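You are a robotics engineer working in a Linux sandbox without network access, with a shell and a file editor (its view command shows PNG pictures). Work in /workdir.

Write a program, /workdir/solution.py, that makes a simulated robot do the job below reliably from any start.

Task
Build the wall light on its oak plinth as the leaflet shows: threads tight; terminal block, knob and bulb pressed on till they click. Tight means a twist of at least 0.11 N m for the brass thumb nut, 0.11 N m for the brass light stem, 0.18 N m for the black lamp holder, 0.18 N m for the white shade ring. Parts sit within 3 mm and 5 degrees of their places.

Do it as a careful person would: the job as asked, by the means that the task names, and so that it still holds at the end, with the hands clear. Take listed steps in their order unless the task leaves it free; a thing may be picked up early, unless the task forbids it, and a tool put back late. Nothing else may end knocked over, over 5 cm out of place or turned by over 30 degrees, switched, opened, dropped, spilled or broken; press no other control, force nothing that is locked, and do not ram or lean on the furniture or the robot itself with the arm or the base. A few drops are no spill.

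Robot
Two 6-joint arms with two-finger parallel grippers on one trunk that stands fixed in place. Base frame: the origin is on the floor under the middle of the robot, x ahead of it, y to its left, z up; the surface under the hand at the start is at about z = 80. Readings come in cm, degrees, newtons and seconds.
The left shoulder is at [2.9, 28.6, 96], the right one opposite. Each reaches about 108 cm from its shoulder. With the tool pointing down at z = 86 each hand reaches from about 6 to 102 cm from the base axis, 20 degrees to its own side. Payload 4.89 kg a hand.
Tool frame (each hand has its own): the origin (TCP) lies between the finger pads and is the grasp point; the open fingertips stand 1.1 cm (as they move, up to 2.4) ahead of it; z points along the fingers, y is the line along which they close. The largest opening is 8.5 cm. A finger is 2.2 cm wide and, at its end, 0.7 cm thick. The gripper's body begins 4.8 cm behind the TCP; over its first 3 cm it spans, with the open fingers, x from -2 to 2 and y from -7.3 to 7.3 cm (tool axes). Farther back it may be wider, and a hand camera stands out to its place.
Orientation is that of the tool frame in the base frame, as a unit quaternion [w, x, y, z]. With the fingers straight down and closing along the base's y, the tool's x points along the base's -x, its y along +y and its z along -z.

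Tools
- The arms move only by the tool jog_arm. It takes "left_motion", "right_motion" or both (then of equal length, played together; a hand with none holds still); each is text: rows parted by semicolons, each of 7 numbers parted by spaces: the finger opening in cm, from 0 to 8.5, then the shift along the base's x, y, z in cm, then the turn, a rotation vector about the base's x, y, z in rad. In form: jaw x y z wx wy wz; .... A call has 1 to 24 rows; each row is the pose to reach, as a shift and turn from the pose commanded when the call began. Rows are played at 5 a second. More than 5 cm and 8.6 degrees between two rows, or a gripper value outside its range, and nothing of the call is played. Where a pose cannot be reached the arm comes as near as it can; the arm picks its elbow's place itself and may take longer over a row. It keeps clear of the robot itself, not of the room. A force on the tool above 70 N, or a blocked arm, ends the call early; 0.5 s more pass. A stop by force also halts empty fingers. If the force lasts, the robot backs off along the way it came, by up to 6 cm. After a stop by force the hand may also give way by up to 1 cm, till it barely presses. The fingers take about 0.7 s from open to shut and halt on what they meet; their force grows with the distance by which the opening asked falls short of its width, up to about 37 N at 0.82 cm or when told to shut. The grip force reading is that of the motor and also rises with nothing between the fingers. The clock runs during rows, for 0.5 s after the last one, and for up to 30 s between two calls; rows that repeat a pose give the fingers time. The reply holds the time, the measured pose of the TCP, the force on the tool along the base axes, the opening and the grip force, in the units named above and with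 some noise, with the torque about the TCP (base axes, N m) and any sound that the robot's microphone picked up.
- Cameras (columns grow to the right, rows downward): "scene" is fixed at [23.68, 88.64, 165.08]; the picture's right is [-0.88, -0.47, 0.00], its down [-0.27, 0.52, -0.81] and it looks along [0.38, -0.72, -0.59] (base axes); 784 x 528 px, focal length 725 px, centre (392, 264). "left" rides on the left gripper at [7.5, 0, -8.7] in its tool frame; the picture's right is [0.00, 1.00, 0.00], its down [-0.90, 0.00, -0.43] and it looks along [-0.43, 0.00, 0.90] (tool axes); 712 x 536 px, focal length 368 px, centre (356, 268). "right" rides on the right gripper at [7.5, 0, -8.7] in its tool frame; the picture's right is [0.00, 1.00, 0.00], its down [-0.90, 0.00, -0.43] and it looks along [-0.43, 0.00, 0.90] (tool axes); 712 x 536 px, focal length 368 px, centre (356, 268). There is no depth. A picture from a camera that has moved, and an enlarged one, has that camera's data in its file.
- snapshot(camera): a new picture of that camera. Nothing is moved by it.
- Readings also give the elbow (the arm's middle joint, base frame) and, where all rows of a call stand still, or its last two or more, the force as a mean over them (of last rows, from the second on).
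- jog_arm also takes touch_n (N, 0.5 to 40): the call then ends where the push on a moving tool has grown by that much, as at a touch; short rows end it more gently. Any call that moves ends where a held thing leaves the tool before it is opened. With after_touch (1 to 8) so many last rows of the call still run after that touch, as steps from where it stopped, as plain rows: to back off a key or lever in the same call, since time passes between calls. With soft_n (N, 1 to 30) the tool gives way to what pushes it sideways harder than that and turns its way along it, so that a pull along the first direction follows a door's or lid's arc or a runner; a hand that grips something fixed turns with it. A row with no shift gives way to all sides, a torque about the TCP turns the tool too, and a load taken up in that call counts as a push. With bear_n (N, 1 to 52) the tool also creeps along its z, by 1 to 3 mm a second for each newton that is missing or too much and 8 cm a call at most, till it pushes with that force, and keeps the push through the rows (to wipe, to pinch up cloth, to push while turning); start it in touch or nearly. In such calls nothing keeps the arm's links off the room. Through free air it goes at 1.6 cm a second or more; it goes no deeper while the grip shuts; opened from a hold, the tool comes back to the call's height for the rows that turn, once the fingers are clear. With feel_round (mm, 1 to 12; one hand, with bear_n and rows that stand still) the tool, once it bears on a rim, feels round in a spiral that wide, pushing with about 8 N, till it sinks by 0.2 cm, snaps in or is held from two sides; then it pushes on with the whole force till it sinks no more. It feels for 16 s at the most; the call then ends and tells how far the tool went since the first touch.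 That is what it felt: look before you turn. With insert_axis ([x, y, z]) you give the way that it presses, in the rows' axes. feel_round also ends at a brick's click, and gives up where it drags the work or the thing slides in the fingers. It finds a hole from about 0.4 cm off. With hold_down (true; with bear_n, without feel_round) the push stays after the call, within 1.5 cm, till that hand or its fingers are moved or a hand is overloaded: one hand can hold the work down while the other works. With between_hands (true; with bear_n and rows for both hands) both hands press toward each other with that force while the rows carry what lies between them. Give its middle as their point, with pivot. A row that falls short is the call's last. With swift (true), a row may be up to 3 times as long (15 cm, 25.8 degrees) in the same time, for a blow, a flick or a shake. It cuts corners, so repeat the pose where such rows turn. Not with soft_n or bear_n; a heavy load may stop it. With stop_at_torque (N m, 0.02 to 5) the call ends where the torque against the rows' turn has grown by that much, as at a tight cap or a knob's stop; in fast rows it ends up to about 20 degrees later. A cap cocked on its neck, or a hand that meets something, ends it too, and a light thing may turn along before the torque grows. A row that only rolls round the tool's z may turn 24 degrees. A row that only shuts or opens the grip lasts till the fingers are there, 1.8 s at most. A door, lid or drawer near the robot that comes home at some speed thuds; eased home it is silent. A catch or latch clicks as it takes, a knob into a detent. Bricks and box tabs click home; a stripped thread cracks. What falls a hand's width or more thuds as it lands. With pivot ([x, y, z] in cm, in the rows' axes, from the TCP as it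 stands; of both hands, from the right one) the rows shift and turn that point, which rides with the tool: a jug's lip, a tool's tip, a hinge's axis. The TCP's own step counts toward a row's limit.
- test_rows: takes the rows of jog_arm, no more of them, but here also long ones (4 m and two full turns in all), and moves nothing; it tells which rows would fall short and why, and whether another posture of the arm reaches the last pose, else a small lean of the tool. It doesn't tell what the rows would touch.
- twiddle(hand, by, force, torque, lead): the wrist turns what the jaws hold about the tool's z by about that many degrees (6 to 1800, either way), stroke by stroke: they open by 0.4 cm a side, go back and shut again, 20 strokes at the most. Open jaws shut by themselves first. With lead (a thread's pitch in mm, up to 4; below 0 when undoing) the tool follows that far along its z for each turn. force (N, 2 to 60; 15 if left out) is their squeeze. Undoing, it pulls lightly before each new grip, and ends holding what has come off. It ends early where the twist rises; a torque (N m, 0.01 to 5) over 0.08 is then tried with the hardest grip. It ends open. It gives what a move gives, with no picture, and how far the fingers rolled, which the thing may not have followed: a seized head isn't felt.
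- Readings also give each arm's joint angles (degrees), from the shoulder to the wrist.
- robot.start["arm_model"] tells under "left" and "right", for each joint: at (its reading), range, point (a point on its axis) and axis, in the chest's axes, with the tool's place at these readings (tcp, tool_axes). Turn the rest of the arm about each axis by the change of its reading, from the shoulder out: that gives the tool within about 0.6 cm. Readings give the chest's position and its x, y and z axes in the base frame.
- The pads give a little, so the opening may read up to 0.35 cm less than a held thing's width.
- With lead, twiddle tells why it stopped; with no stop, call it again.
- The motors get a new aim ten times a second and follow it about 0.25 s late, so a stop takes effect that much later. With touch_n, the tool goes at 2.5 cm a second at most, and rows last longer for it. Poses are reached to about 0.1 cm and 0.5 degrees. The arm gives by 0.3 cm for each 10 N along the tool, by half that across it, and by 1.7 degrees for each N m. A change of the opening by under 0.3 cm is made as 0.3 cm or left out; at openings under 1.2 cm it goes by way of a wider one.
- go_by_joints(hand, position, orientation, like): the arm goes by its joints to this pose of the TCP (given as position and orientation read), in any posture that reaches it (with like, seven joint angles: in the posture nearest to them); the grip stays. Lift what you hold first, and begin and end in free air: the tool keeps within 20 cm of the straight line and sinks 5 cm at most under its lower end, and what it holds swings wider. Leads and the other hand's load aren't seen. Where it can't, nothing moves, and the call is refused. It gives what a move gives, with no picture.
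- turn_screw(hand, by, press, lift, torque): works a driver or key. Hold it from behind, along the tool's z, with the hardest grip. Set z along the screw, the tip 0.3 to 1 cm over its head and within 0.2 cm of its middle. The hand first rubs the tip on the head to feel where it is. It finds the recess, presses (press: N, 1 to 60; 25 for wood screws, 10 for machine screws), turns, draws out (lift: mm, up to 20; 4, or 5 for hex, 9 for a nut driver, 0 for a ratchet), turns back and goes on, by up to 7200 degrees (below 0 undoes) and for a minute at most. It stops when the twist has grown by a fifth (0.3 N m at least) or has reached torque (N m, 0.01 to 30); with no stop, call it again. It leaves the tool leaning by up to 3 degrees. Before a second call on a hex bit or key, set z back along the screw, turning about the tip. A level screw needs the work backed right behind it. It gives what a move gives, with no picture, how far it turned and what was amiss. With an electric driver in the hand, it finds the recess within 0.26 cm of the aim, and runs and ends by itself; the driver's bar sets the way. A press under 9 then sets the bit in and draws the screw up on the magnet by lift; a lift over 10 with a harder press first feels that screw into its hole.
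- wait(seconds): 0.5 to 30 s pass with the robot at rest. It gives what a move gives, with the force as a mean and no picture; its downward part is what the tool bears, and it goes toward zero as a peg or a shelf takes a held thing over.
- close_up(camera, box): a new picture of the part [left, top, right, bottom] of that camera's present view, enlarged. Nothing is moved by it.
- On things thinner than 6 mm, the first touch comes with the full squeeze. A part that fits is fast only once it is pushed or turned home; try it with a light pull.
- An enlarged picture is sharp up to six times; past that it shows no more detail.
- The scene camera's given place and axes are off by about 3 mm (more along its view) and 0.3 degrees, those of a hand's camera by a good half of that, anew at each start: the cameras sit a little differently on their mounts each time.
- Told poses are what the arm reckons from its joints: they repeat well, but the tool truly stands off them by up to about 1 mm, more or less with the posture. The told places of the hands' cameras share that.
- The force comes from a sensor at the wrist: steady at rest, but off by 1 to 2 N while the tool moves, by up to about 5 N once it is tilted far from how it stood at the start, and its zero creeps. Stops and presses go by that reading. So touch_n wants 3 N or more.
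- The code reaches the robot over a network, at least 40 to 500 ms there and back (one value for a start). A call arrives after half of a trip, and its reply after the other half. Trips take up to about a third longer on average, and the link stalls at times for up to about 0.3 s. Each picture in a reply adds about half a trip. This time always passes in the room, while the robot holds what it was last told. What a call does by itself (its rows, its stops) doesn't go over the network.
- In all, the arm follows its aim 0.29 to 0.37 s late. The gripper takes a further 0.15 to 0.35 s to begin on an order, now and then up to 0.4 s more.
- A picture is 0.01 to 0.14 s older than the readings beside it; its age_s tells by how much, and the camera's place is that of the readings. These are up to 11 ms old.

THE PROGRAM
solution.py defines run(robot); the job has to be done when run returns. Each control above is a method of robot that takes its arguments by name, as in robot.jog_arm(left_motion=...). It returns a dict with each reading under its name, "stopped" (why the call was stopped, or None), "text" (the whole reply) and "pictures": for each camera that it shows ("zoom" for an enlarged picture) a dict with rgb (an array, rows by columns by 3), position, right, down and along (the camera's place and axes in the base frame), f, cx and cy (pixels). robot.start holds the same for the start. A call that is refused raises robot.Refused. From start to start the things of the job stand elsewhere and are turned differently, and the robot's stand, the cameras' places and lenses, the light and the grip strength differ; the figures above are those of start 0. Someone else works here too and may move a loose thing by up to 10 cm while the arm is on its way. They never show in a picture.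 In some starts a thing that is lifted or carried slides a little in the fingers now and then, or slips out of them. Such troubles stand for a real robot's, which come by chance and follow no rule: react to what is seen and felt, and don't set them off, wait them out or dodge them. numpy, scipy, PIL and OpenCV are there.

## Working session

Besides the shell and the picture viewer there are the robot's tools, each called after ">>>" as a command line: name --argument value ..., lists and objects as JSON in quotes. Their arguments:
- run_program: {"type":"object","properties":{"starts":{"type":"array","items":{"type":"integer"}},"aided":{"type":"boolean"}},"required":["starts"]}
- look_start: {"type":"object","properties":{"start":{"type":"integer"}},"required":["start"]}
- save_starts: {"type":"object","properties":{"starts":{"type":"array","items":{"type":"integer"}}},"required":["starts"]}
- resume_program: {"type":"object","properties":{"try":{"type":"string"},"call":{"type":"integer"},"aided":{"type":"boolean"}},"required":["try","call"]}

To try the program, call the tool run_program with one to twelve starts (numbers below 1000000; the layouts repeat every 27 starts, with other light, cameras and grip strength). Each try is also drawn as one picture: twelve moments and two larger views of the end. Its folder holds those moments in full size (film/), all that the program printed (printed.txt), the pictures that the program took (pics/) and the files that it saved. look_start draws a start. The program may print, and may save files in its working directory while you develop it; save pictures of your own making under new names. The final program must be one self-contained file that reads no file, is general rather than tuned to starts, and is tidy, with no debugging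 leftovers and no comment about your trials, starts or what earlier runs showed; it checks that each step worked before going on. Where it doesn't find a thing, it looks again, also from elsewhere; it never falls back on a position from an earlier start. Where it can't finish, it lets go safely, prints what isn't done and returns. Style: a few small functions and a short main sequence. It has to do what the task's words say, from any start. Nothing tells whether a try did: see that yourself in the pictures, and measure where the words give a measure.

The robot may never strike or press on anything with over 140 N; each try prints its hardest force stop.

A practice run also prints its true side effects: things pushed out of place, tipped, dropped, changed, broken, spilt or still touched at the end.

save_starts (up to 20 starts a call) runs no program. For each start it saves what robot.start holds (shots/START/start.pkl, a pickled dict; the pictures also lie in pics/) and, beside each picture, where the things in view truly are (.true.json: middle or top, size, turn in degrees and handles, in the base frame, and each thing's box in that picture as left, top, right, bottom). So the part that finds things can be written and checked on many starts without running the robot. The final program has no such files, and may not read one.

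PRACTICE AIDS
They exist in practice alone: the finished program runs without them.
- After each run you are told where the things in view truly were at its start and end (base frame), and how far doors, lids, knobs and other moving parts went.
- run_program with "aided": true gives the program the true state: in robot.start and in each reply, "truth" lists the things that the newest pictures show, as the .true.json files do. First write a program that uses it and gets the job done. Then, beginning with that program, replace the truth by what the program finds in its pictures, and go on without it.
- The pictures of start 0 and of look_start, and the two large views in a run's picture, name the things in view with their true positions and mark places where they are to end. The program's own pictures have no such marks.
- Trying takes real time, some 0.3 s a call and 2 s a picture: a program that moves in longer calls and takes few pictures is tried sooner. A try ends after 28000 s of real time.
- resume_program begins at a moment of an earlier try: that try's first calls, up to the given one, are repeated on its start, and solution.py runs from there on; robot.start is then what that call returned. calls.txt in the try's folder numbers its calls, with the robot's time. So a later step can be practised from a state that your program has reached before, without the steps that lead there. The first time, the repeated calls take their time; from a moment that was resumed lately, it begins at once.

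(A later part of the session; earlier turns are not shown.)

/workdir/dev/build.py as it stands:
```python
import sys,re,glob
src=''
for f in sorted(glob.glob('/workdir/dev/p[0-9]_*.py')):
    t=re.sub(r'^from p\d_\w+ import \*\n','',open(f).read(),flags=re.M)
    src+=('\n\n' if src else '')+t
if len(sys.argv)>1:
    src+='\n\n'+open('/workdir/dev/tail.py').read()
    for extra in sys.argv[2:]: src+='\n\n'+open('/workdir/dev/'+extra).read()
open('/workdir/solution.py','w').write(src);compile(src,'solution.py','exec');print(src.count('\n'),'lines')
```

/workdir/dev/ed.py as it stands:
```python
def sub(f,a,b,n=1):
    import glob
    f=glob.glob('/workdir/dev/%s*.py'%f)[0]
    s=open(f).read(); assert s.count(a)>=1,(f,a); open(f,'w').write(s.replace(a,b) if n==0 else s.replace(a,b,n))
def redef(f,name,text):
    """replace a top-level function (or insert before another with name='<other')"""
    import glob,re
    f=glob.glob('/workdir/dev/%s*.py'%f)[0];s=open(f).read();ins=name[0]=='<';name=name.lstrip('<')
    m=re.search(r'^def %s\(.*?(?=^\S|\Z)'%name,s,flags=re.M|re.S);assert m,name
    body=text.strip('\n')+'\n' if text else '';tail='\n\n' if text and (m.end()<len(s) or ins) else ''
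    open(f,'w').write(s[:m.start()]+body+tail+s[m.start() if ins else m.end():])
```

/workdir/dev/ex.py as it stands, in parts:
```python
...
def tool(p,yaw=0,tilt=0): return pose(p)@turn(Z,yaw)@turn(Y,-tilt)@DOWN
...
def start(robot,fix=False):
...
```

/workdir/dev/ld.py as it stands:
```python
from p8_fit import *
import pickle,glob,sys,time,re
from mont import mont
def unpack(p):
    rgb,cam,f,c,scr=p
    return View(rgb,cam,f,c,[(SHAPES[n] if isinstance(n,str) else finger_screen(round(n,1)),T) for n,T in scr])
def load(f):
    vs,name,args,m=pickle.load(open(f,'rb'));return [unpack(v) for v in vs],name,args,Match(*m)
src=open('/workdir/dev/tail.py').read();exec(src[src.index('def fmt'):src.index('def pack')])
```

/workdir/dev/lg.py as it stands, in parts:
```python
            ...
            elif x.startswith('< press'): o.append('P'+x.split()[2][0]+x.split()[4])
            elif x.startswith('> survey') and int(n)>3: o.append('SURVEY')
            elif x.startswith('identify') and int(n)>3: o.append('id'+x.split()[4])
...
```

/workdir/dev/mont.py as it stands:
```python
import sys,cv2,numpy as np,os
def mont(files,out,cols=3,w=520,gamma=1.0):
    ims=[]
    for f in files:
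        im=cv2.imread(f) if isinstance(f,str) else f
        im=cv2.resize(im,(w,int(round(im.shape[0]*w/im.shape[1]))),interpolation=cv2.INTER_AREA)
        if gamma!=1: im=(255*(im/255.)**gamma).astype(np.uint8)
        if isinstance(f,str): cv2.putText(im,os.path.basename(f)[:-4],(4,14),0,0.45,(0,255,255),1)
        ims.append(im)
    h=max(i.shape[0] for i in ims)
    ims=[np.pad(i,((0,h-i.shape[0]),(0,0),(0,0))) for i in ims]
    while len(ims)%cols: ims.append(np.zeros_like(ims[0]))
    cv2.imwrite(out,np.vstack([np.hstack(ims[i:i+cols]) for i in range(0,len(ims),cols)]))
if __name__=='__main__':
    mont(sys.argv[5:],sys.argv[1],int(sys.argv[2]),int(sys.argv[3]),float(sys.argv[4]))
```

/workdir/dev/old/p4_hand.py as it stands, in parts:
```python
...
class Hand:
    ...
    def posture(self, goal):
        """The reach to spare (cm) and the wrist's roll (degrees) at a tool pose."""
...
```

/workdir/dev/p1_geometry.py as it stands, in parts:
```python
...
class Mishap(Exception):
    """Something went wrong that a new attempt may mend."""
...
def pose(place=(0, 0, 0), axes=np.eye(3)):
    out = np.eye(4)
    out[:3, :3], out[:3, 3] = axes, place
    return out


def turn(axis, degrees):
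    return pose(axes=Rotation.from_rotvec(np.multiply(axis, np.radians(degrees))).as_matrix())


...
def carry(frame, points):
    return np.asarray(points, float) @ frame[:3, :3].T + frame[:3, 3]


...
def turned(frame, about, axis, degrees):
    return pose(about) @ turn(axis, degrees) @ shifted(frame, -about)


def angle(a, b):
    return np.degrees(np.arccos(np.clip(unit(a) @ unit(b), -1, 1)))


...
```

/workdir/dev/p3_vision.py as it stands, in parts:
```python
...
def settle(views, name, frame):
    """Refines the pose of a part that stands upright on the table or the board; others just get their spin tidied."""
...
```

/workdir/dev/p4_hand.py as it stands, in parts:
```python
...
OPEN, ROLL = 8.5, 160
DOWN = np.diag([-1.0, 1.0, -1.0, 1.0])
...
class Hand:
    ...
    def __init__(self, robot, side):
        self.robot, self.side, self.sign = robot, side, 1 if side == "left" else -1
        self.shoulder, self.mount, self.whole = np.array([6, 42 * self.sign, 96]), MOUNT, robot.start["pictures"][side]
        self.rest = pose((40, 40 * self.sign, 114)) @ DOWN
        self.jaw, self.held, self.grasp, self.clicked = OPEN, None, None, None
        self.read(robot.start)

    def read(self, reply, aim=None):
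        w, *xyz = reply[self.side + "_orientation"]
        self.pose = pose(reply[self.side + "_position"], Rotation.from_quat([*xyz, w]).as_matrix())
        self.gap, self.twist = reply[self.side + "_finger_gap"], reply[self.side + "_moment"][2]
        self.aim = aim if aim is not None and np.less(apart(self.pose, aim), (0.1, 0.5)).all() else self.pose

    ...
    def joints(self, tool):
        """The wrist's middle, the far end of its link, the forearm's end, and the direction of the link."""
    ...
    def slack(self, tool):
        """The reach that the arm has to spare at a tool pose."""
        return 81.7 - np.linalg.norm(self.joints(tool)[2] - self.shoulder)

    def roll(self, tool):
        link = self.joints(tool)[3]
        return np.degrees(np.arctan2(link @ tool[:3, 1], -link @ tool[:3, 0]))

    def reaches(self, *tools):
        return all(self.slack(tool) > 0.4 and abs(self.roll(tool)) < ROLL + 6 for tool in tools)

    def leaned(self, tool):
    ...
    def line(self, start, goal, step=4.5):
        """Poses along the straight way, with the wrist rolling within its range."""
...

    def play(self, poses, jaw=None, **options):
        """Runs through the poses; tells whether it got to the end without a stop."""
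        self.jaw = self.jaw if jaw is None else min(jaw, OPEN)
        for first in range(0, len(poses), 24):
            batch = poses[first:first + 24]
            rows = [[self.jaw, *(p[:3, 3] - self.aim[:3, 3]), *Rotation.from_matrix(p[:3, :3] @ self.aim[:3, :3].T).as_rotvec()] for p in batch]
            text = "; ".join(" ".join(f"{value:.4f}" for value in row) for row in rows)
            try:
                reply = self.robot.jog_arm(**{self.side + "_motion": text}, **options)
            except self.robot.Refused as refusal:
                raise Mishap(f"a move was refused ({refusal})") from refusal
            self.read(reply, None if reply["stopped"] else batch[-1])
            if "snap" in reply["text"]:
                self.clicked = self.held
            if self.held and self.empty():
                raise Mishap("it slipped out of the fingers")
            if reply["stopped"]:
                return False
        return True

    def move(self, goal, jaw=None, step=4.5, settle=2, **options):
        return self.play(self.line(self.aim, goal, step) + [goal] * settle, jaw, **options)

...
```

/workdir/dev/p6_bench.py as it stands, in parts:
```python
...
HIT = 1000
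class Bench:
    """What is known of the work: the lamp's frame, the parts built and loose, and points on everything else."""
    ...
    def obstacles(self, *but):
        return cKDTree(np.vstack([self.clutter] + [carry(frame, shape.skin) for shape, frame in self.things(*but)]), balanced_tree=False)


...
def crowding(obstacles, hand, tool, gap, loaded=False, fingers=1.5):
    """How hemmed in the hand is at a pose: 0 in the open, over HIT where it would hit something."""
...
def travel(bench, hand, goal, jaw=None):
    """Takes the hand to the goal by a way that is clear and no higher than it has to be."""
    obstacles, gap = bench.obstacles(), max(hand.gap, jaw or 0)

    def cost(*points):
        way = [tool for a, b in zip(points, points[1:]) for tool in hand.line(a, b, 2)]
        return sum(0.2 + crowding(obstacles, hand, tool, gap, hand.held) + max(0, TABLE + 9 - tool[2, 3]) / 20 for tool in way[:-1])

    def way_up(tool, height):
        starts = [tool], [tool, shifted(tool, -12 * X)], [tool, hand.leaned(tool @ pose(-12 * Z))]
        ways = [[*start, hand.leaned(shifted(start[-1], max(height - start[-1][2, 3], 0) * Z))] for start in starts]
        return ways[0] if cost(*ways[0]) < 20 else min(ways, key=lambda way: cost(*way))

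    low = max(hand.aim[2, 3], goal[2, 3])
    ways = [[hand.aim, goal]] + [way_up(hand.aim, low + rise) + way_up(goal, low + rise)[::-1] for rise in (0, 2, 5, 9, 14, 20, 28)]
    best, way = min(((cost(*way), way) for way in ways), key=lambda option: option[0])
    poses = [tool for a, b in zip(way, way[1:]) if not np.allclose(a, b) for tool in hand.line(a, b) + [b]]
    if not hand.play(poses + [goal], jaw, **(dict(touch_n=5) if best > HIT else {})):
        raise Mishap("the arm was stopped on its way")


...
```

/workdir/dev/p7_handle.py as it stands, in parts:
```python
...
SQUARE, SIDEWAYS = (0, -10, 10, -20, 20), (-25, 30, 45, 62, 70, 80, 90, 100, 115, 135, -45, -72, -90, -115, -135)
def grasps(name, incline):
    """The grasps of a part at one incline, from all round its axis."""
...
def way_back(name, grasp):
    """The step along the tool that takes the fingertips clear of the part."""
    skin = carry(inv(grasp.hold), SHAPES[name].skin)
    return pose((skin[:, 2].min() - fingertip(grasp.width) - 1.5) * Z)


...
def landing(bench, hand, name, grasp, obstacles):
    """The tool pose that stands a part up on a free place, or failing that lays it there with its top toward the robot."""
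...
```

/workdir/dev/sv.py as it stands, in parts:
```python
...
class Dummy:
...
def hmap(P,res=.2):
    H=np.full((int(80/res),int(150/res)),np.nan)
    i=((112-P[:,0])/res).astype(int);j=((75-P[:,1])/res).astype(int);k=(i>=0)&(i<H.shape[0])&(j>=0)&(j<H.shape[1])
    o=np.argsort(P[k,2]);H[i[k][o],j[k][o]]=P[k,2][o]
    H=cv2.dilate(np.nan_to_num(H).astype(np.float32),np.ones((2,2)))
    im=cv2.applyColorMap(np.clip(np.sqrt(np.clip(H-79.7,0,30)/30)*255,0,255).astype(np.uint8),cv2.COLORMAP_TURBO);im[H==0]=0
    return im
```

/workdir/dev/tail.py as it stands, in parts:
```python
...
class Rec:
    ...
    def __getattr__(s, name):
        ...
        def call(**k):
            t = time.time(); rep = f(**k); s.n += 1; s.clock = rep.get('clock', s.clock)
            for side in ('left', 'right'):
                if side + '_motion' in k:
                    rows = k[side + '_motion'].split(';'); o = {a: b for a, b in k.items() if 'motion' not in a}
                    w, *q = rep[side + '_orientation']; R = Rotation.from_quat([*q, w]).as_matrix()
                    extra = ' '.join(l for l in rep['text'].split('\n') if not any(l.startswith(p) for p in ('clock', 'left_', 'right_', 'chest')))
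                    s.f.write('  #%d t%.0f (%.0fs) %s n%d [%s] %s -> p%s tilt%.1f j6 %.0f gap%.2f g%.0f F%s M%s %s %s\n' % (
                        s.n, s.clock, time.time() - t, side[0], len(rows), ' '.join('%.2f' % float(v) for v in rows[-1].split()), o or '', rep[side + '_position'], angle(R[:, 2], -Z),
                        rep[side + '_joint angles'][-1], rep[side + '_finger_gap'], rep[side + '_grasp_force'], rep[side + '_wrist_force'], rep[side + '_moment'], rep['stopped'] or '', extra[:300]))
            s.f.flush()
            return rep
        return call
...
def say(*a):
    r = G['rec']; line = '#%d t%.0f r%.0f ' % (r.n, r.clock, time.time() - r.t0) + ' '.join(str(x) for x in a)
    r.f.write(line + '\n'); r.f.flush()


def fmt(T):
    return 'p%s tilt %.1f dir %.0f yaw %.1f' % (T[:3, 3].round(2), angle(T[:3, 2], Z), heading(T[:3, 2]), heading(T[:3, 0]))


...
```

```bash
cd /workdir; grep -E "^ *(25[0-6])[ .:]" runs/016_start176/calls.txt | cut -c1-700; ls runs/016_start176/film; grep -E "#25[345] " runs/016_start176/log.txt | cut -c150-600; python3 dev/lg.py 016 164 139 152 e | cut -c1-200; python3 dev/mont.py /tmp/v/b.jpg 2 700 1 $(ls runs/016_start164/ov/*identify_nut.jpg | sed -n 2p) $(ls runs/016_start171/ov/*identify_stem.jpg | sed -n 1p)
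```

```text
250 494.7 s jog_arm
251 495.9 s jog_arm
252 497.4 s jog_arm
253 499.7 s jog_arm
254 501.2 s jog_arm
255 504.2 s jog_arm
256 509.8 s jog_arm
00_0s.png
01_26s.png
02_74s.png
03_100s.png
04_129s.png
05_161s.png
06_214s.png
07_266s.png
08_339s.png
09_423s.png
10_527s.png
11_626s.png
-7.12, -8.22] stopped in row 4 (right hand): the force on the tool passed its limit at 261 N (the readings are from after the stop); the commanded pose is now the measured one right joints allow a turn about the tool's z of: [130.0, -80.0] the right forearm leant on something, up to 253 N hardest press of base, trunk or arm so far: 96 N stops so far: 1, the hardest at 261 N stopped in row 4 (right hand): the force on the tool passed its limit at 2



.73, 0.22] stopped in row 1 (right hand): the force on the tool passed its limit at 442 N (the readings are from after the stop); the commanded pose is now the measured one right joints allow a turn about the tool's z of: [120.0, -90.0] the right forearm leant on something, up to 351 N hardest press of base, trunk or arm so far: 251 N stops so far: 2, the hardest at 442 N stopped in row 1 (right hand): the force on the tool passed its limit at 442



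3.04, -3.16] stopped in row 1 (right hand): the arm was blocked; the commanded pose is now the measured one right joints allow a turn about the tool's z of: [0.0, 0.0] the right forearm leant on something, up to 312 N hardest press of base, trunk or arm so far: 309 N stops so far: 3, the hardest at 442 N stopped in row 1 (right hand): the arm was blocked; the commanded pose is now the measured one



#139 t334 r596 fit 19 verify nut score 0.77 len 11.5 p[81.05  6.03 85.71] tilt 0.2 dir 2 yaw 90.1 moved [-0.04 -0.01  0.01] 0.2 deg
#139 t334 r596 > complete nut2
#139 t334 r596 > examine right nut2
#144 t347 r613 identify 20 nut score 0.38 len 19.8 p[ 71.63 -20.26  81.84] tilt 154.7 dir -37 yaw 149.8 mid [ 71.92 -20.48  81.08]
#144 t347 r613 seen p[ 71.63 -20.26  81.84] tilt 154.7 dir -37 yaw -37.2
#144 t347 r613 > pick nut2
#144 t347 r613 > best_grasp nut2
#144 t347 r614 ! best_grasp there is no room to grip it
#144 t347 r614 ! pick there is no room to grip it
#144 t347 r614 > free_hands
#144 t347 r614 > find_again nut2
#148 t354 r624 > examine right nut2
#152 t361 r634 identify 21 nut score 0.38 len 19.7 p[ 71.53 -20.27  82.07] tilt 156.2 dir 19 yaw -179.5 mid [ 71.85 -20.16  81.3 ]
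#152 t361 r634 seen p[ 71.53 -20.27  82.07] tilt 156.2 dir 19 yaw 19.4
#152 t361 r634 > pick nut2
#152 t361 r634 > best_grasp nut2
#152 t361 r634 ! best_grasp there is no room to grip it
#152 t361 r634 ! pick there is no room to grip it
#152 t361 r634 > free_hands
#152 t361 r634 > find_again nut2
```

View /tmp/v/b.jpg

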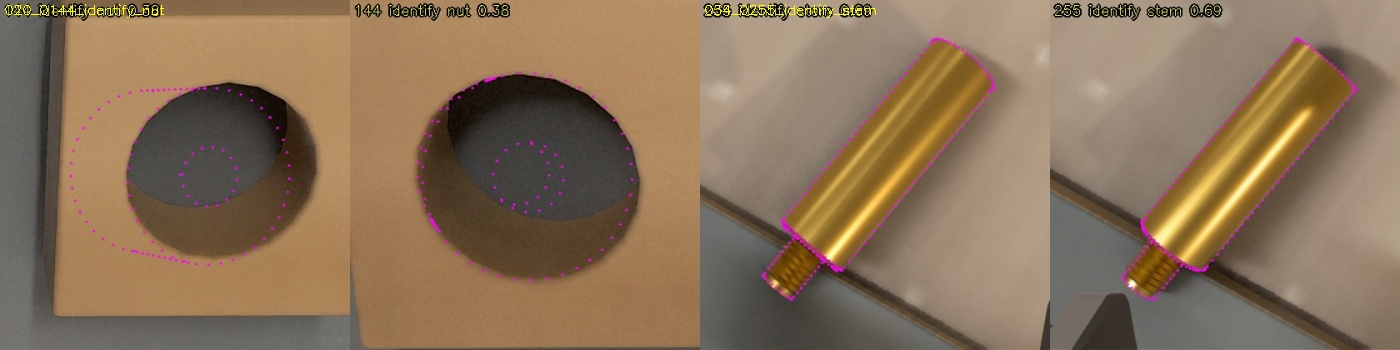

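```bash
cd /workdir/dev; ls ../runs/016_start176/*.pkl; cat > /tmp/t.py <<'E'
import sys;sys.path.insert(0,'/workdir/dev')
from ld import *
from sv import Dummy
b=Bench(Dummy(14));h=b.hands[1]
m=b.hands[0].robot.start['arm_model']['right'];print(m)
# tool pose at #248 from the picture taken there
f=glob.glob('/workdir/runs/016_start176/ov/*_0248_check_hold*.pkl')[0];vs,*_=load(f);T=vs[0].screens[0][1]
print(T.round(2))
T0=pose((59.76,13.51,82.96),T[:3,:3])
G=pose(T0[:3,3]+[6.54,-4.10,2.55],Rotation.from_rotvec([1.39,-.13,-1.66]).as_matrix()@T[:3,:3]);print(G.round(2))
for t in [T,T0]+h.line(T0,G)[:10]:
    w,le,fa,l=h.joints(t);print(t[:3,3].round(1),'roll %.0f'%h.roll(t),'wrist',w.round(1),'link_end',le.round(1),'fore',fa.round(1),'z',t[:3,2].round(2))
E
python3 /tmp/t.py; grep -E "^  #(24[2-9]|25[0-3]) " ../runs/016_start176/log.txt | grep -o "joints allow.*\]" 
```

```text
../runs/016_start176/state0002.pkl
../runs/016_start176/state0055.pkl
../runs/016_start176/state0097.pkl
../runs/016_start176/state0221.pkl
../runs/016_start176/survey36.pkl
{'at': [0.27, 11.04, 0.0, 80.87, 91.96, 90.0, 0.27], 'range': [[-170.0, 170.0], [-95.0, 112.0], [0.0, 0.0], [2.0, 164.0], [-66.0, 273.0], [-170.0, 170.0], [-175.0, 175.0]], 'point': [[6.0, -42.0, 0.0], [5.94, -28.2, 0.0], [5.94, -28.2, 0.0], [14.13, -41.26, 41.71], [53.31, -41.08, 40.41], [53.25, -28.38, 40.41], [63.26, -28.33, 30.42]], 'axis': [[0.0, 0.0, 1.0], [-0.0047, 1.0, 0.0], [0.0, 0.0, 0.0], [-0.0047, 1.0, 0.0], [0.0047, -1.0, 0.0], [-1.0, -0.0047, -0.001], [0.001, 0.0, -1.0]], 'slides': [False, False, False, False, False, False, False], 'tcp': [63.28, -28.33, 16.22], 'tool_axes': [[-1.0, 0.0, -0.001], [0.0, 1.0, 0.0], [0.001, 0.0, -1.0]]}
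[[ 0.26 -0.64  0.72 61.47]
 [-0.22 -0.77 -0.6  12.07]
 [ 0.94  0.   -0.34 84.01]
 [ 0.    0.    0.    1.  ]]
[[-8.700e-01 -4.900e-01 -1.000e-02  6.630e+01]
 [-4.900e-01  8.700e-01 -1.000e-02  9.410e+00]
 [ 1.000e-02 -0.000e+00 -1.000e+00  8.551e+01]
 [ 0.000e+00  0.000e+00  0.000e+00  1.000e+00]]
[61.5 12.1 84. ] roll -87 wrist [44.  26.7 92.2] link_end [37.7 18.9 92.8] fore [48.2 10.5 92.8] z [ 0.72 -0.6  -0.34]
[59.8 13.5 83. ] roll -82 wrist [42.3 28.1 91.2] link_end [36.3 20.2 92.5] fore [47.  12.1 92.5] z [ 0.72 -0.6  -0.34]
[60.1 13.3 83.1] roll -77 wrist [43.4 27.8 92.9] link_end [37.3 19.9 94.1] fore [47.9 11.7 94.1] z [ 0.69 -0.6  -0.41]
[60.5 13.  83.3] roll -72 wrist [44.6 27.3 94.6] link_end [38.4 19.6 95.6] fore [48.8 11.2 95.6] z [ 0.66 -0.59 -0.47]
[60.9 12.8 83.4] roll -67 wrist [45.9 26.8 96.3] link_end [39.5 19.1 97.1] fore [49.8 10.5 97.1] z [ 0.62 -0.58 -0.53]
[61.3 12.5 83.6] roll -62 wrist [47.2 26.1 97.8] link_end [40.7 18.5 98.6] fore [50.8  9.8 98.6] z [ 0.58 -0.56 -0.59]
[61.7 12.3 83.7] roll -57 wrist [48.6 25.3 99.4] link_end [41.9 17.9 99.9] fore [51.9  8.9 99.9] z [ 0.54 -0.54 -0.65]
[62.1 12.1 83.9] roll -52 wrist [ 50.   24.4 100.8] link_end [ 43.2  17.2 101.2] fore [ 52.9   8.  101.2] z [ 0.5  -0.51 -0.7 ]
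[62.5 11.8 84. ] roll -47 wrist [ 51.5  23.5 102.1] link_end [ 44.5  16.3 102.5] fore [ 54.    7.  102.5] z [ 0.45 -0.48 -0.75]
[62.8 11.6 84.2] roll -42 wrist [ 52.9  22.4 103.4] link_end [ 45.8  15.4 103.6] fore [ 55.1   5.8 103.6] z [ 0.41 -0.45 -0.79]
[63.2 11.3 84.3] roll -37 wrist [ 54.4  21.3 104.6] link_end [ 47.1  14.5 104.7] fore [ 56.2   4.6 104.7] z [ 0.36 -0.41 -0.84]
[63.6 11.1 84.5] roll -32 wrist [ 56.   20.  105.6] link_end [ 48.5  13.4 105.7] fore [ 57.3   3.4 105.7] z [ 0.32 -0.37 -0.87]
joints allow a turn about the tool's z of: [310.0, -40.0]
joints allow a turn about the tool's z of: [310.0, -40.0]
joints allow a turn about the tool's z of: [310.0, -40.0]
joints allow a turn about the tool's z of: [310.0, -40.0]
joints allow a turn about the tool's z of: [310.0, -40.0]
joints allow a turn about the tool's z of: [130.0, 0.0]
joints allow a turn about the tool's z of: [130.0, 0.0]
joints allow a turn about the tool's z of: [130.0, 0.0]
joints allow a turn about the tool's z of: [120.0, 0.0]
joints allow a turn about the tool's z of: [120.0, 0.0]
joints allow a turn about the tool's z of: [130.0, -80.0]
```

View /workdir/runs/016_start176/film/10_527s.png

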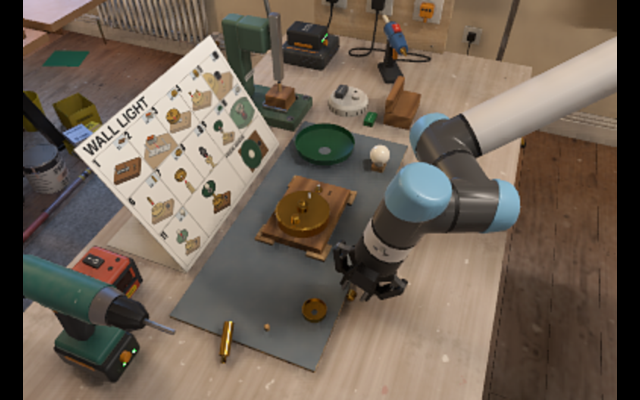

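```bash
cd /workdir; cat > dev/x_fold.py <<'E'
def rows_of(hand, poses, jaw):
    rows = [[jaw, *(p[:3, 3] - hand.aim[:3, 3]), *Rotation.from_matrix(p[:3, :3] @ hand.aim[:3, :3].T).as_rotvec()] for p in poses]
    return "; ".join(" ".join(f"{value:.4f}" for value in row) for row in rows)


def _run(robot):
    bench = Bench(robot); h = bench.hands[1]; l = bench.hands[0]
    l.move(pose((35, 55, 120)) @ DOWN)
    home = pose((60, -28.3, 122)) @ DOWN
    h.move(home)
    for roll in range(-150, 181, 30):
        h.move(home @ turn(Z, min(roll, 165)))
        for sg in (-1, 1):
            w = carry(h.aim, -24.2 * Z)
            ps = [turned(h.aim, w, X, sg * a) for a in range(5, 91, 5)]
            say('roll', roll, 'fold' if sg < 0 else 'unfold', robot.test_rows(right_motion=rows_of(h, ps, 8.5))['text'][:330].replace('\n', ' | '))
    R = np.array([[0.26, -0.64, 0.72], [-0.22, -0.77, -0.6], [0.94, 0., -0.34]]); R = Rotation.from_matrix(R).as_matrix()
    h.move(pose((60, 5, 112)) @ DOWN, 2.6)
    h.move(pose((61.5, 12, 108), R)); h.move(pose((59.76, 13.51, 108), R))
    G_ = pose(h.aim[:3, 3] + [6.54, -4.10, 2.55], Rotation.from_rotvec([1.39, -.13, -1.66]).as_matrix() @ R)
    ps = h.line(h.aim, G_)
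    for jaw in (2.6, 8.5):
        say('test', jaw, robot.test_rows(right_motion=rows_of(h, ps[:24], jaw))['text'][:600].replace('\n', ' | '))
    for p in ps[:6]:
        r = robot.jog_arm(right_motion=rows_of(h, [p], 8.5)); h.read(r, p)
        say(r['right_joint angles'], r['right_position'], r['stopped'], r['clock'])
E
python3 dev/build.py dev x_fold.py
```

```text
1415 lines
```

>>> run_program --starts '[176]'

```text
start 176: the program ran to its end; ended at 10 s after 4 calls; force stops 0; side effects: none; picture: runs/017_start176/film.png
truly, at the start (base frame, cm): brass cover rose middle [91.5, 13.5, 83.4], turned -90.0 degrees; brass gallery cup middle [75.4, 15.2, 81.5], turned -153.0 degrees; green enamel shade middle [90.5, -26.5, 82.4], turned -90.0 degrees; lever terminal block middle [77.9, 7.9, 81.6], turned -117.0 degrees; brass thumb nut middle [93.5, 22.8, 81.7], turned -7.0 degrees; brass thumb nut middle [76.9, 25.3, 81.7], turned -15.0 degrees; black dimmer knob middle [70.6, -7.3, 81.3], turned -143.0 degrees; brass light stem middle [87.8, 27.0, 81.5], turned 27.0 degrees; black lamp holder middle [68.4, -1.4, 81.9], turned -85.0 degrees; white shade ring middle [68.5, -39.8, 80.6], turned 0.0 degrees; opal globe bulb middle [76.5, -25.2, 84.1], turned -90.0 degrees; oak moulding middle [77.0, -49.0, 84.0], turned -90.0 degrees
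truly, at the end (base frame, cm): brass cover rose middle [91.5, 13.5, 83.4], turned -90.0 degrees; brass gallery cup middle [75.4, 15.2, 81.5], turned -153.0 degrees; green enamel shade middle [90.5, -26.5, 82.4], turned -90.0 degrees; lever terminal block middle [77.9, 7.9, 81.6], turned -117.0 degrees; brass thumb nut middle [93.5, 22.8, 81.7], turned -7.0 degrees; brass thumb nut middle [76.9, 25.3, 81.7], turned -15.0 degrees; black dimmer knob middle [70.6, -7.3, 81.3], turned -143.0 degrees; brass light stem middle [87.8, 27.0, 81.5], turned 27.0 degrees; black lamp holder middle [68.4, -1.4, 81.9], turned -85.0 degrees; white shade ring middle [68.5, -39.8, 80.6], turned 0.0 degrees; opal globe bulb middle [76.5, -25.2, 84.1], turned -90.0 degrees
Traceback (most recent call last):
  File "solution.py", line 1384, in run
    try: _run(G['rec'])
         ~~~~^^^^^^^^^^
  File "solution.py", line 1405, in _run
    say('roll', roll, 'fold' if sg < 0 else 'unfold', robot.test_rows(right_motion=rows_of(h, ps, 8.5))['text'][:330].replace('\n', ' | '))
                                                      ~~~~~~~~~~~~~~~^^^^^^^^^^^^^^^^^^^^^^^^^^^^^^^^^^
  File "solution.py", line 1274, in call
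    w, *q = rep[side + '_orientation']; R = Rotation.from_quat([*q, w]).as_matrix()
            ~~~^^^^^^^^^^^^^^^^^^^^^^^
KeyError: 'right_orientation'
```

```bash
cd /workdir; sed -i "s/if side + '_motion' in k:/if side + '_motion' in k and name == 'jog_arm':/" dev/tail.py; python3 dev/build.py dev x_fold.py
```

```text
1415 lines
```

>>> run_program --starts '[176]'

```text
start 176: the program ran to its end; ended at 49 s after 49 calls; force stops 0; side effects: none; picture: runs/018_start176/film.png
truly, at the start (base frame, cm): brass cover rose middle [91.5, 13.5, 83.4], turned -90.0 degrees; brass gallery cup middle [75.4, 15.2, 81.5], turned -153.0 degrees; green enamel shade middle [90.5, -26.5, 82.4], turned -90.0 degrees; lever terminal block middle [77.9, 7.9, 81.6], turned -117.0 degrees; brass thumb nut middle [93.5, 22.8, 81.7], turned -7.0 degrees; brass thumb nut middle [76.9, 25.3, 81.7], turned -15.0 degrees; black dimmer knob middle [70.6, -7.3, 81.3], turned -143.0 degrees; brass light stem middle [87.8, 27.0, 81.5], turned 27.0 degrees; black lamp holder middle [68.4, -1.4, 81.9], turned -85.0 degrees; white shade ring middle [68.5, -39.8, 80.6], turned 0.0 degrees; opal globe bulb middle [76.5, -25.2, 84.1], turned -90.0 degrees; oak moulding middle [77.0, -49.0, 84.0], turned -90.0 degrees
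truly, at the end (base frame, cm): brass cover rose middle [91.5, 13.5, 83.4], turned -90.0 degrees; brass gallery cup middle [75.4, 15.2, 81.5], turned -153.0 degrees; green enamel shade middle [90.5, -26.5, 82.4], turned -90.0 degrees; lever terminal block middle [77.9, 7.9, 81.6], turned -117.0 degrees; brass thumb nut middle [93.5, 22.8, 81.7], turned -7.0 degrees; brass thumb nut middle [76.9, 25.3, 81.7], turned -15.0 degrees; black dimmer knob middle [70.6, -7.3, 81.3], turned -143.0 degrees; brass light stem middle [87.8, 27.0, 81.5], turned 27.0 degrees; black lamp holder middle [68.4, -1.4, 81.9], turned -85.0 degrees; white shade ring middle [68.5, -39.8, 80.6], turned 0.0 degrees; opal globe bulb middle [76.5, -25.2, 84.1], turned -90.0 degrees; oak light plinth middle [86.0, -5.0, 83.9], turned -90.0 degrees; drill driver chuck middle [93.7, 36.0, 100.7], turned to -0.0 degrees (shut 0.0, open 360.0); wall light kit board middle [86.0, -5.0, 81.0], turned -90.0 degrees
truly, parts that move: drill driver chuck turns from 0 (shut) to 360 (open) degrees: -0 at the start, -0 to -0 on the way, -0 at the end
```

```bash
cd /workdir; grep "^#" runs/018_start176/log.txt | cut -d' ' -f4- | cut -c1-420
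```

```text
roll -150 fold right hand would fall short: row 13, 14, 15, 16, 17, 18 (row 13: the arm would meet the robot's body; short by 1.7 cm and 4.0 degrees; another posture of the arm reaches the last pose)
roll -150 unfold every row is in reach
roll -120 fold right hand would fall short: row 12, 13, 14, 15, 16, 17, 18 (row 12: the arm would meet the robot's body; short by 0.7 cm and 2.0 degrees; another posture of the arm reaches the last pose)
roll -120 unfold every row is in reach
roll -90 fold right hand would fall short: row 14, 15, 16, 17, 18 (row 14: the arm would meet the robot's body; short by 2.4 cm and 6.0 degrees; no clear posture reaches the last pose from here; it does with the tool turned by [-11.0, 0.0, 11.0] degrees about the base axes)
roll -90 unfold every row is in reach
roll -60 fold right hand would fall short: row 16, 17, 18 (row 16: the arm would meet the robot's body; short by 0.4 cm and 1.0 degrees; another posture of the arm reaches the last pose)
roll -60 unfold every row is in reach
roll -30 fold right hand would fall short: row 17, 18 (row 17: joint 5 at its end (1 is at the shoulder); short by 2.1 cm and 5.0 degrees; another posture of the arm reaches the last pose)
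roll -30 unfold every row is in reach
roll 0 fold right hand would fall short: row 17, 18 (row 17: joint 5 at its end (1 is at the shoulder); short by 2.1 cm and 5.0 degrees; another posture of the arm reaches the last pose)
roll 0 unfold every row is in reach
roll 30 fold right hand would fall short: row 13, 14, 15, 16, 17, 18 (row 13: the arm would meet the robot's body; short by 1.8 cm and 4.0 degrees; another posture of the arm reaches the last pose)
roll 30 unfold every row is in reach
roll 60 fold right hand would fall short: row 12, 13, 14, 15, 16, 17, 18 (row 12: the arm would meet the robot's body; short by 0.7 cm and 2.0 degrees; another posture of the arm reaches the last pose)
roll 60 unfold every row is in reach
roll 90 fold right hand would fall short: row 14, 15, 16, 17, 18 (row 14: the arm would meet the robot's body; short by 2.2 cm and 5.0 degrees; another posture of the arm reaches the last pose)
roll 90 unfold every row is in reach
roll 120 fold right hand would fall short: row 16, 17, 18 (row 16: the arm would meet the robot's body; short by 0.4 cm and 1.0 degrees; another posture of the arm reaches the last pose)
roll 120 unfold every row is in reach
roll 150 fold right hand would fall short: row 17, 18 (row 17: joint 5 at its end (1 is at the shoulder); short by 2.1 cm and 5.0 degrees; another posture of the arm reaches the last pose)
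roll 150 unfold every row is in reach
roll 180 fold right hand would fall short: row 17, 18 (row 17: joint 5 at its end (1 is at the shoulder); short by 2.1 cm and 5.0 degrees; another posture of the arm reaches the last pose)
roll 180 unfold every row is in reach
test 2.6 every row is in reach
test 8.5 every row is in reach
[52.1, 44.2, 0.0, 56.7, 94.3, 155.9, -76.9] [60.14, 13.34, 108.13] None 44.3
[51.2, 43.9, 0.0, 55.0, 93.3, 152.0, -71.7] [60.51, 13.06, 108.26] None 45.2
[50.2, 44.0, 0.0, 52.4, 91.2, 147.8, -66.2] [60.87, 12.84, 108.49] None 46.0
[49.1, 43.8, 0.0, 50.6, 90.1, 143.7, -61.3] [61.22, 12.55, 108.63] None 46.8
[48.0, 43.6, 0.0, 49.0, 89.7, 139.6, -57.1] [61.68, 12.35, 108.76] None 47.7
[46.9, 43.8, 0.0, 46.8, 87.9, 135.7, -51.5] [62.05, 12.12, 108.89] None 48.5
end
```

```bash
cd /workdir/dev
python3 - <<'E'
from ed import *
sub('p4_','pose((40, 40 * self.sign, 114))','pose((38, 50 * self.sign, 114))')
sub('p4_','''    def reaches(self, *tools):
        return all(self.slack(tool) > 0.4 and abs(self.roll(tool)) < ROLL + 6 for tool in tools)
''','''    def fold(self, tool):
        """How far the tool is bent sideways toward the forearm."""
        _, link_end, forearm, _ = self.joints(tool)
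        return 90 - angle(tool[:3, 2], forearm - link_end)

    def reaches(self, *tools):
        return all(self.slack(tool) > 0.4 and abs(self.roll(tool)) < ROLL + 6 and -80 < self.fold(tool) < 50 for tool in tools)
''')
sub('p4_','''    def play(self, poses, jaw=None, **options):''','''    def motion(self, poses, jaw):
        rows = [[jaw, *(p[:3, 3] - self.aim[:3, 3]), *Rotation.from_matrix(p[:3, :3] @ self.aim[:3, :3].T).as_rotvec()] for p in poses]
        return {self.side + "_motion": "; ".join(" ".join(f"{value:.4f}" for value in row) for row in rows)}

    def can_play(self, poses, jaw):
        """Whether the arm gets through the poses in its present posture."""
        sample = poses[::-1 - len(poses) // 25][::-1]
        with contextlib.suppress(self.robot.Refused):
            return "fall short" not in self.robot.test_rows(**self.motion(sample, min(jaw, OPEN)))["text"]
        return False

    def play(self, poses, jaw=None, **options):''')
sub('p4_','''            rows = [[self.jaw, *(p[:3, 3] - self.aim[:3, 3]), *Rotation.from_matrix(p[:3, :3] @ self.aim[:3, :3].T).as_rotvec()] for p in batch]
            text = "; ".join(" ".join(f"{value:.4f}" for value in row) for row in rows)
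''','')
sub('p4_','self.robot.jog_arm(**{self.side + "_motion": text}, **options)','self.robot.jog_arm(**self.motion(batch, self.jaw), **options)')
sub('p6_','''    best, way = min(((cost(*way), way) for way in ways), key=lambda option: option[0])
    poses = [tool for a, b in zip(way, way[1:]) if not np.allclose(a, b) for tool in hand.line(a, b) + [b]]
    if not hand.play(poses + [goal], jaw, **(dict(touch_n=5) if best > HIT else {})):
        raise Mishap("the arm was stopped on its way")
''','''    for best, way in sorted(((cost(*way), way) for way in ways), key=lambda option: option[0]):
        poses = [tool for a, b in zip(way, way[1:]) if not np.allclose(a, b) for tool in hand.line(a, b) + [b]] + [goal]
        if hand.can_play(poses, jaw or hand.jaw):
            if hand.play(poses, jaw, **(dict(touch_n=5) if best > HIT else {})):
                return
            raise Mishap("the arm was stopped on its way")
    raise Mishap("the arm has no way there")
''')
sub('tail',"""            s.f.flush()
            return rep""","""            if name == 'test_rows' and 'short' in rep['text']: s.f.write('#%d t%.0f r0 TEST %s\\n' % (s.n, s.clock, rep['text'][:200].replace('\\n', ' ')))
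            s.f.flush()
            return rep""")
sub('lg',"            elif x.startswith('> survey')","            elif x.startswith('TEST'): o.append('TEST#'+n)\n            elif x.startswith('> survey')")
E
cat t_plan.py; cat > /tmp/t.py <<'E'
import sys;sys.path.insert(0,'/workdir/dev')
from ld import *
from sv import Dummy,hmap
b=Bench(Dummy(9));b.lamp,b.built,b.loose,b.clutter,b.misses,_=pickle.load(open('/workdir/runs/016_start171/state0251.pkl','rb'))
vs,name,args,m=load(sorted(glob.glob('/workdir/runs/016_start171/ov/*identify_stem.pkl'))[0]);b.loose['stem']=settle(vs,'stem',m.pose);print(fmt(b.loose['stem']))
ob=b.obstacles('stem');fr=b.loose['stem'];h=b.hands[0]
for inc in SQUARE+SIDEWAYS:
    o=[]
    for g in grasps('stem',inc):
        t=fr@g.hold
        if t[2,2]<-.2:
            r=h.reaches(t,t@way_back('stem',g));c=crowding(ob,h,t,g.width+.8,fingers=.8)
            o.append((not r,c,round(h.slack(t),1),round(h.roll(t)),round(h.fold(t)),g.width,r and c<HIT and landing(b,h,'stem',g,ob) is not None))
    print(inc,len(o),sum(not x[0] for x in o),[(round(x[1],1),)+x[2:] for x in sorted(o)[:3]])
cv2.imwrite('/tmp/v/b.jpg',cv2.resize(hmap(b.obstacles().data)[:300,:400],None,fx=2,fy=2,interpolation=0))
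E
OMP_NUM_THREADS=1 python3 /tmp/t.py | sed 's/np.float64//g;s/np.//g'
```

```text
from sv import *
def true_scene(s):
    b=Bench(Dummy());px,py=PL[str(s%27)];b.lamp=pose((px,py+2.5,83.1))@turn(Z,90)
    lamp,_,cl=pickle.load(open('/tmp/scene110.pkl','rb'));cl=carry(b.lamp@inv(lamp),cl);b.clutter=cl[(cl[:,0]>px-14)|(cl[:,2]>86)]
    for n,c,y,t in parts(s):
        l=n if n!='nut' else 'nut1' if 'nut1' not in b.loose else 'nut2'
        T=pose(c)@turn(Z,y)@turn(X,t)@pose(-SHAPES[n].middle)
        if t>4 and n not in KEYED: T=T@turn(Z,heading(T[2]))
        b.loose[l]=T
    k=cKDTree(np.vstack([carry(f,SHAPES[kind(l)].skin) for l,f in b.loose.items()]));b.clutter=b.clutter[k.query(b.clutter)[0]>1]
    return b
if __name__=='__main__':
  for s in [int(a) for a in sys.argv[1:]]:
    b=true_scene(s);t=time.time();o=[]
    for l in STEPS:
        if l not in b.loose: continue
        h=picker(b,l)
        for x in b.hands: x.aim=x.rest
        h.aim=pose(b.loose[l][:3,3]+6*Z)@DOWN
        try:
            h,g,op,d=best_grasp(b,l);m=''
            if not d: m='*' if angle((landing(b,h,kind(l),g,b.obstacles(l))@inv(g.hold))[:3,2],Z)<5 else '**'
            if g.incline or m: o.append('%s:%s%d%s%s t%.0f h%.1f m%.1f'%(l,h.side[0],g.incline,m,'s'*g.shallow,angle((b.loose[l]@g.hold)[:3,2],-Z),carry(g.hold,fingertip(g.width)*Z)[2],op-g.width))
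        except Mishap: o.append(l+':NONE')
        del b.loose[l];b.built.append(l)
    print(s,PL[str(s)],'%.0fs'%(time.time()-t),' '.join(o),flush=True)
p[85.69 46.61 80.75] tilt 84.3 dir -100 yaw 79.6
0 0 0 []
-10 7 0 [((1013.7), (13.9), 100, 74, 1.8, False), ((1017.3), (13.0), 106, 75, 1.8, False), ((1020.4), (14.4), 94, 74, 1.8, False)]
10 7 0 [((1028.6), (11.9), -69, 75, 1.8, False), ((1030.6), (13.0), -74, 75, 1.8, False), ((1031.7), (13.9), -80, 74, 1.8, False)]
-20 9 0 [((1006.4), (14.6), 99, 64, 1.8, False), ((1008.7), (12.4), 102, 65, 1.8, False), ((1009.0), (16.3), 95, 63, 1.8, False)]
20 9 0 [((1013.7), (12.4), -78, 65, 1.8, False), ((1013.7), (14.6), -81, 64, 1.8, False), ((1013.9), (16.3), -85, 63, 1.8, False)]
-25 54 0 [((1005.5), (14.8), 97, 59, 1.8, False), ((1006.3), (14.8), 99, 59, 1.8, False), ((1006.4), (14.8), 99, 59, 1.8, False)]
30 66 0 [((1005.9), (14.9), -82, 54, 1.8, False), ((1006.1), (11.4), -80, 55, 1.8, False), ((1006.3), (17.8), -85, 53, 1.8, False)]
45 66 48 [((1005.2), (10.0), -78, 41, 1.8, False_), ((1005.6), (15.0), -79, 39, 1.8, False_), ((1005.8), (15.1), -79, 39, 1.8, False_)]
62 66 42 [((1005.5), (14.5), -76, 22, 1.8, False_), ((1005.6), (14.5), -75, 22, 1.8, False_), ((1005.9), (20.5), -77, 18, 1.8, False_)]
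70 66 42 [((1005.3), (20.5), -75, 10, 1.8, False_), ((1005.4), (14.1), -74, 14, 1.8, False_), ((1005.6), (14.1), -74, 14, 1.8, False_)]
80 66 42 [((1005.2), (20.1), -71, -1, 1.8, False_), ((1005.2), (13.3), -71, 4, 1.8, False_), ((1005.7), (13.2), -70, 4, 1.8, False_)]
90 66 38 [((1.2), (19.1), -157, -11, (6.67), True), ((1.7), (19.1), -157, -11, (6.67), True), ((2.0), (25.0), -159, -18, (6.67), True)]
100 66 42 [((1006.0), (17.5), -61, -21, 1.8, False_), ((1006.0), (18.2), -63, -21, 1.8, False_), ((1006.4), (18.2), -63, -21, 1.8, False_)]
115 54 30 [((1005.6), (8.2), -55, -26, 1.8, False_), ((1005.9), (14.7), -53, -34, 1.8, False_), ((1007.6), (8.3), -55, -26, 1.8, False_)]
135 54 30 [((1012.3), (10.9), -38, -47, 1.8, False_), ((1012.4), (10.8), -37, -47, 1.8, False_), ((1012.5), (15.7), -32, -55, 1.8, False_)]
-45 66 48 [((1005.2), (10.0), 102, 41, 1.8, False_), ((1005.6), (15.0), 101, 39, 1.8, False_), ((1005.8), (15.1), 101, 39, 1.8, False_)]
-72 66 42 [((1005.1), (20.4), 106, 7, 1.8, False_), ((1005.4), (13.9), 107, 12, 1.8, False_), ((1005.5), (14.0), 107, 12, 1.8, False_)]
-90 66 38 [((1.2), (19.1), -157, -11, (6.67), True), ((1.7), (19.1), -157, -11, (6.67), True), ((2.0), (25.0), -159, -18, (6.67), True)]
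-115 54 30 [((1008.5), (15.2), 126, -34, 1.8, False_), ((1008.5), (15.7), 125, -34, 1.8, False_), ((1008.5), (14.7), 127, -34, 1.8, False_)]
-135 54 24 [((1012.9), (10.8), 143, -47, 1.8, False_), ((1013.0), (15.7), 148, -55, 1.8, False_), ((1013.9), (10.9), 142, -47, 1.8, False_)]
```

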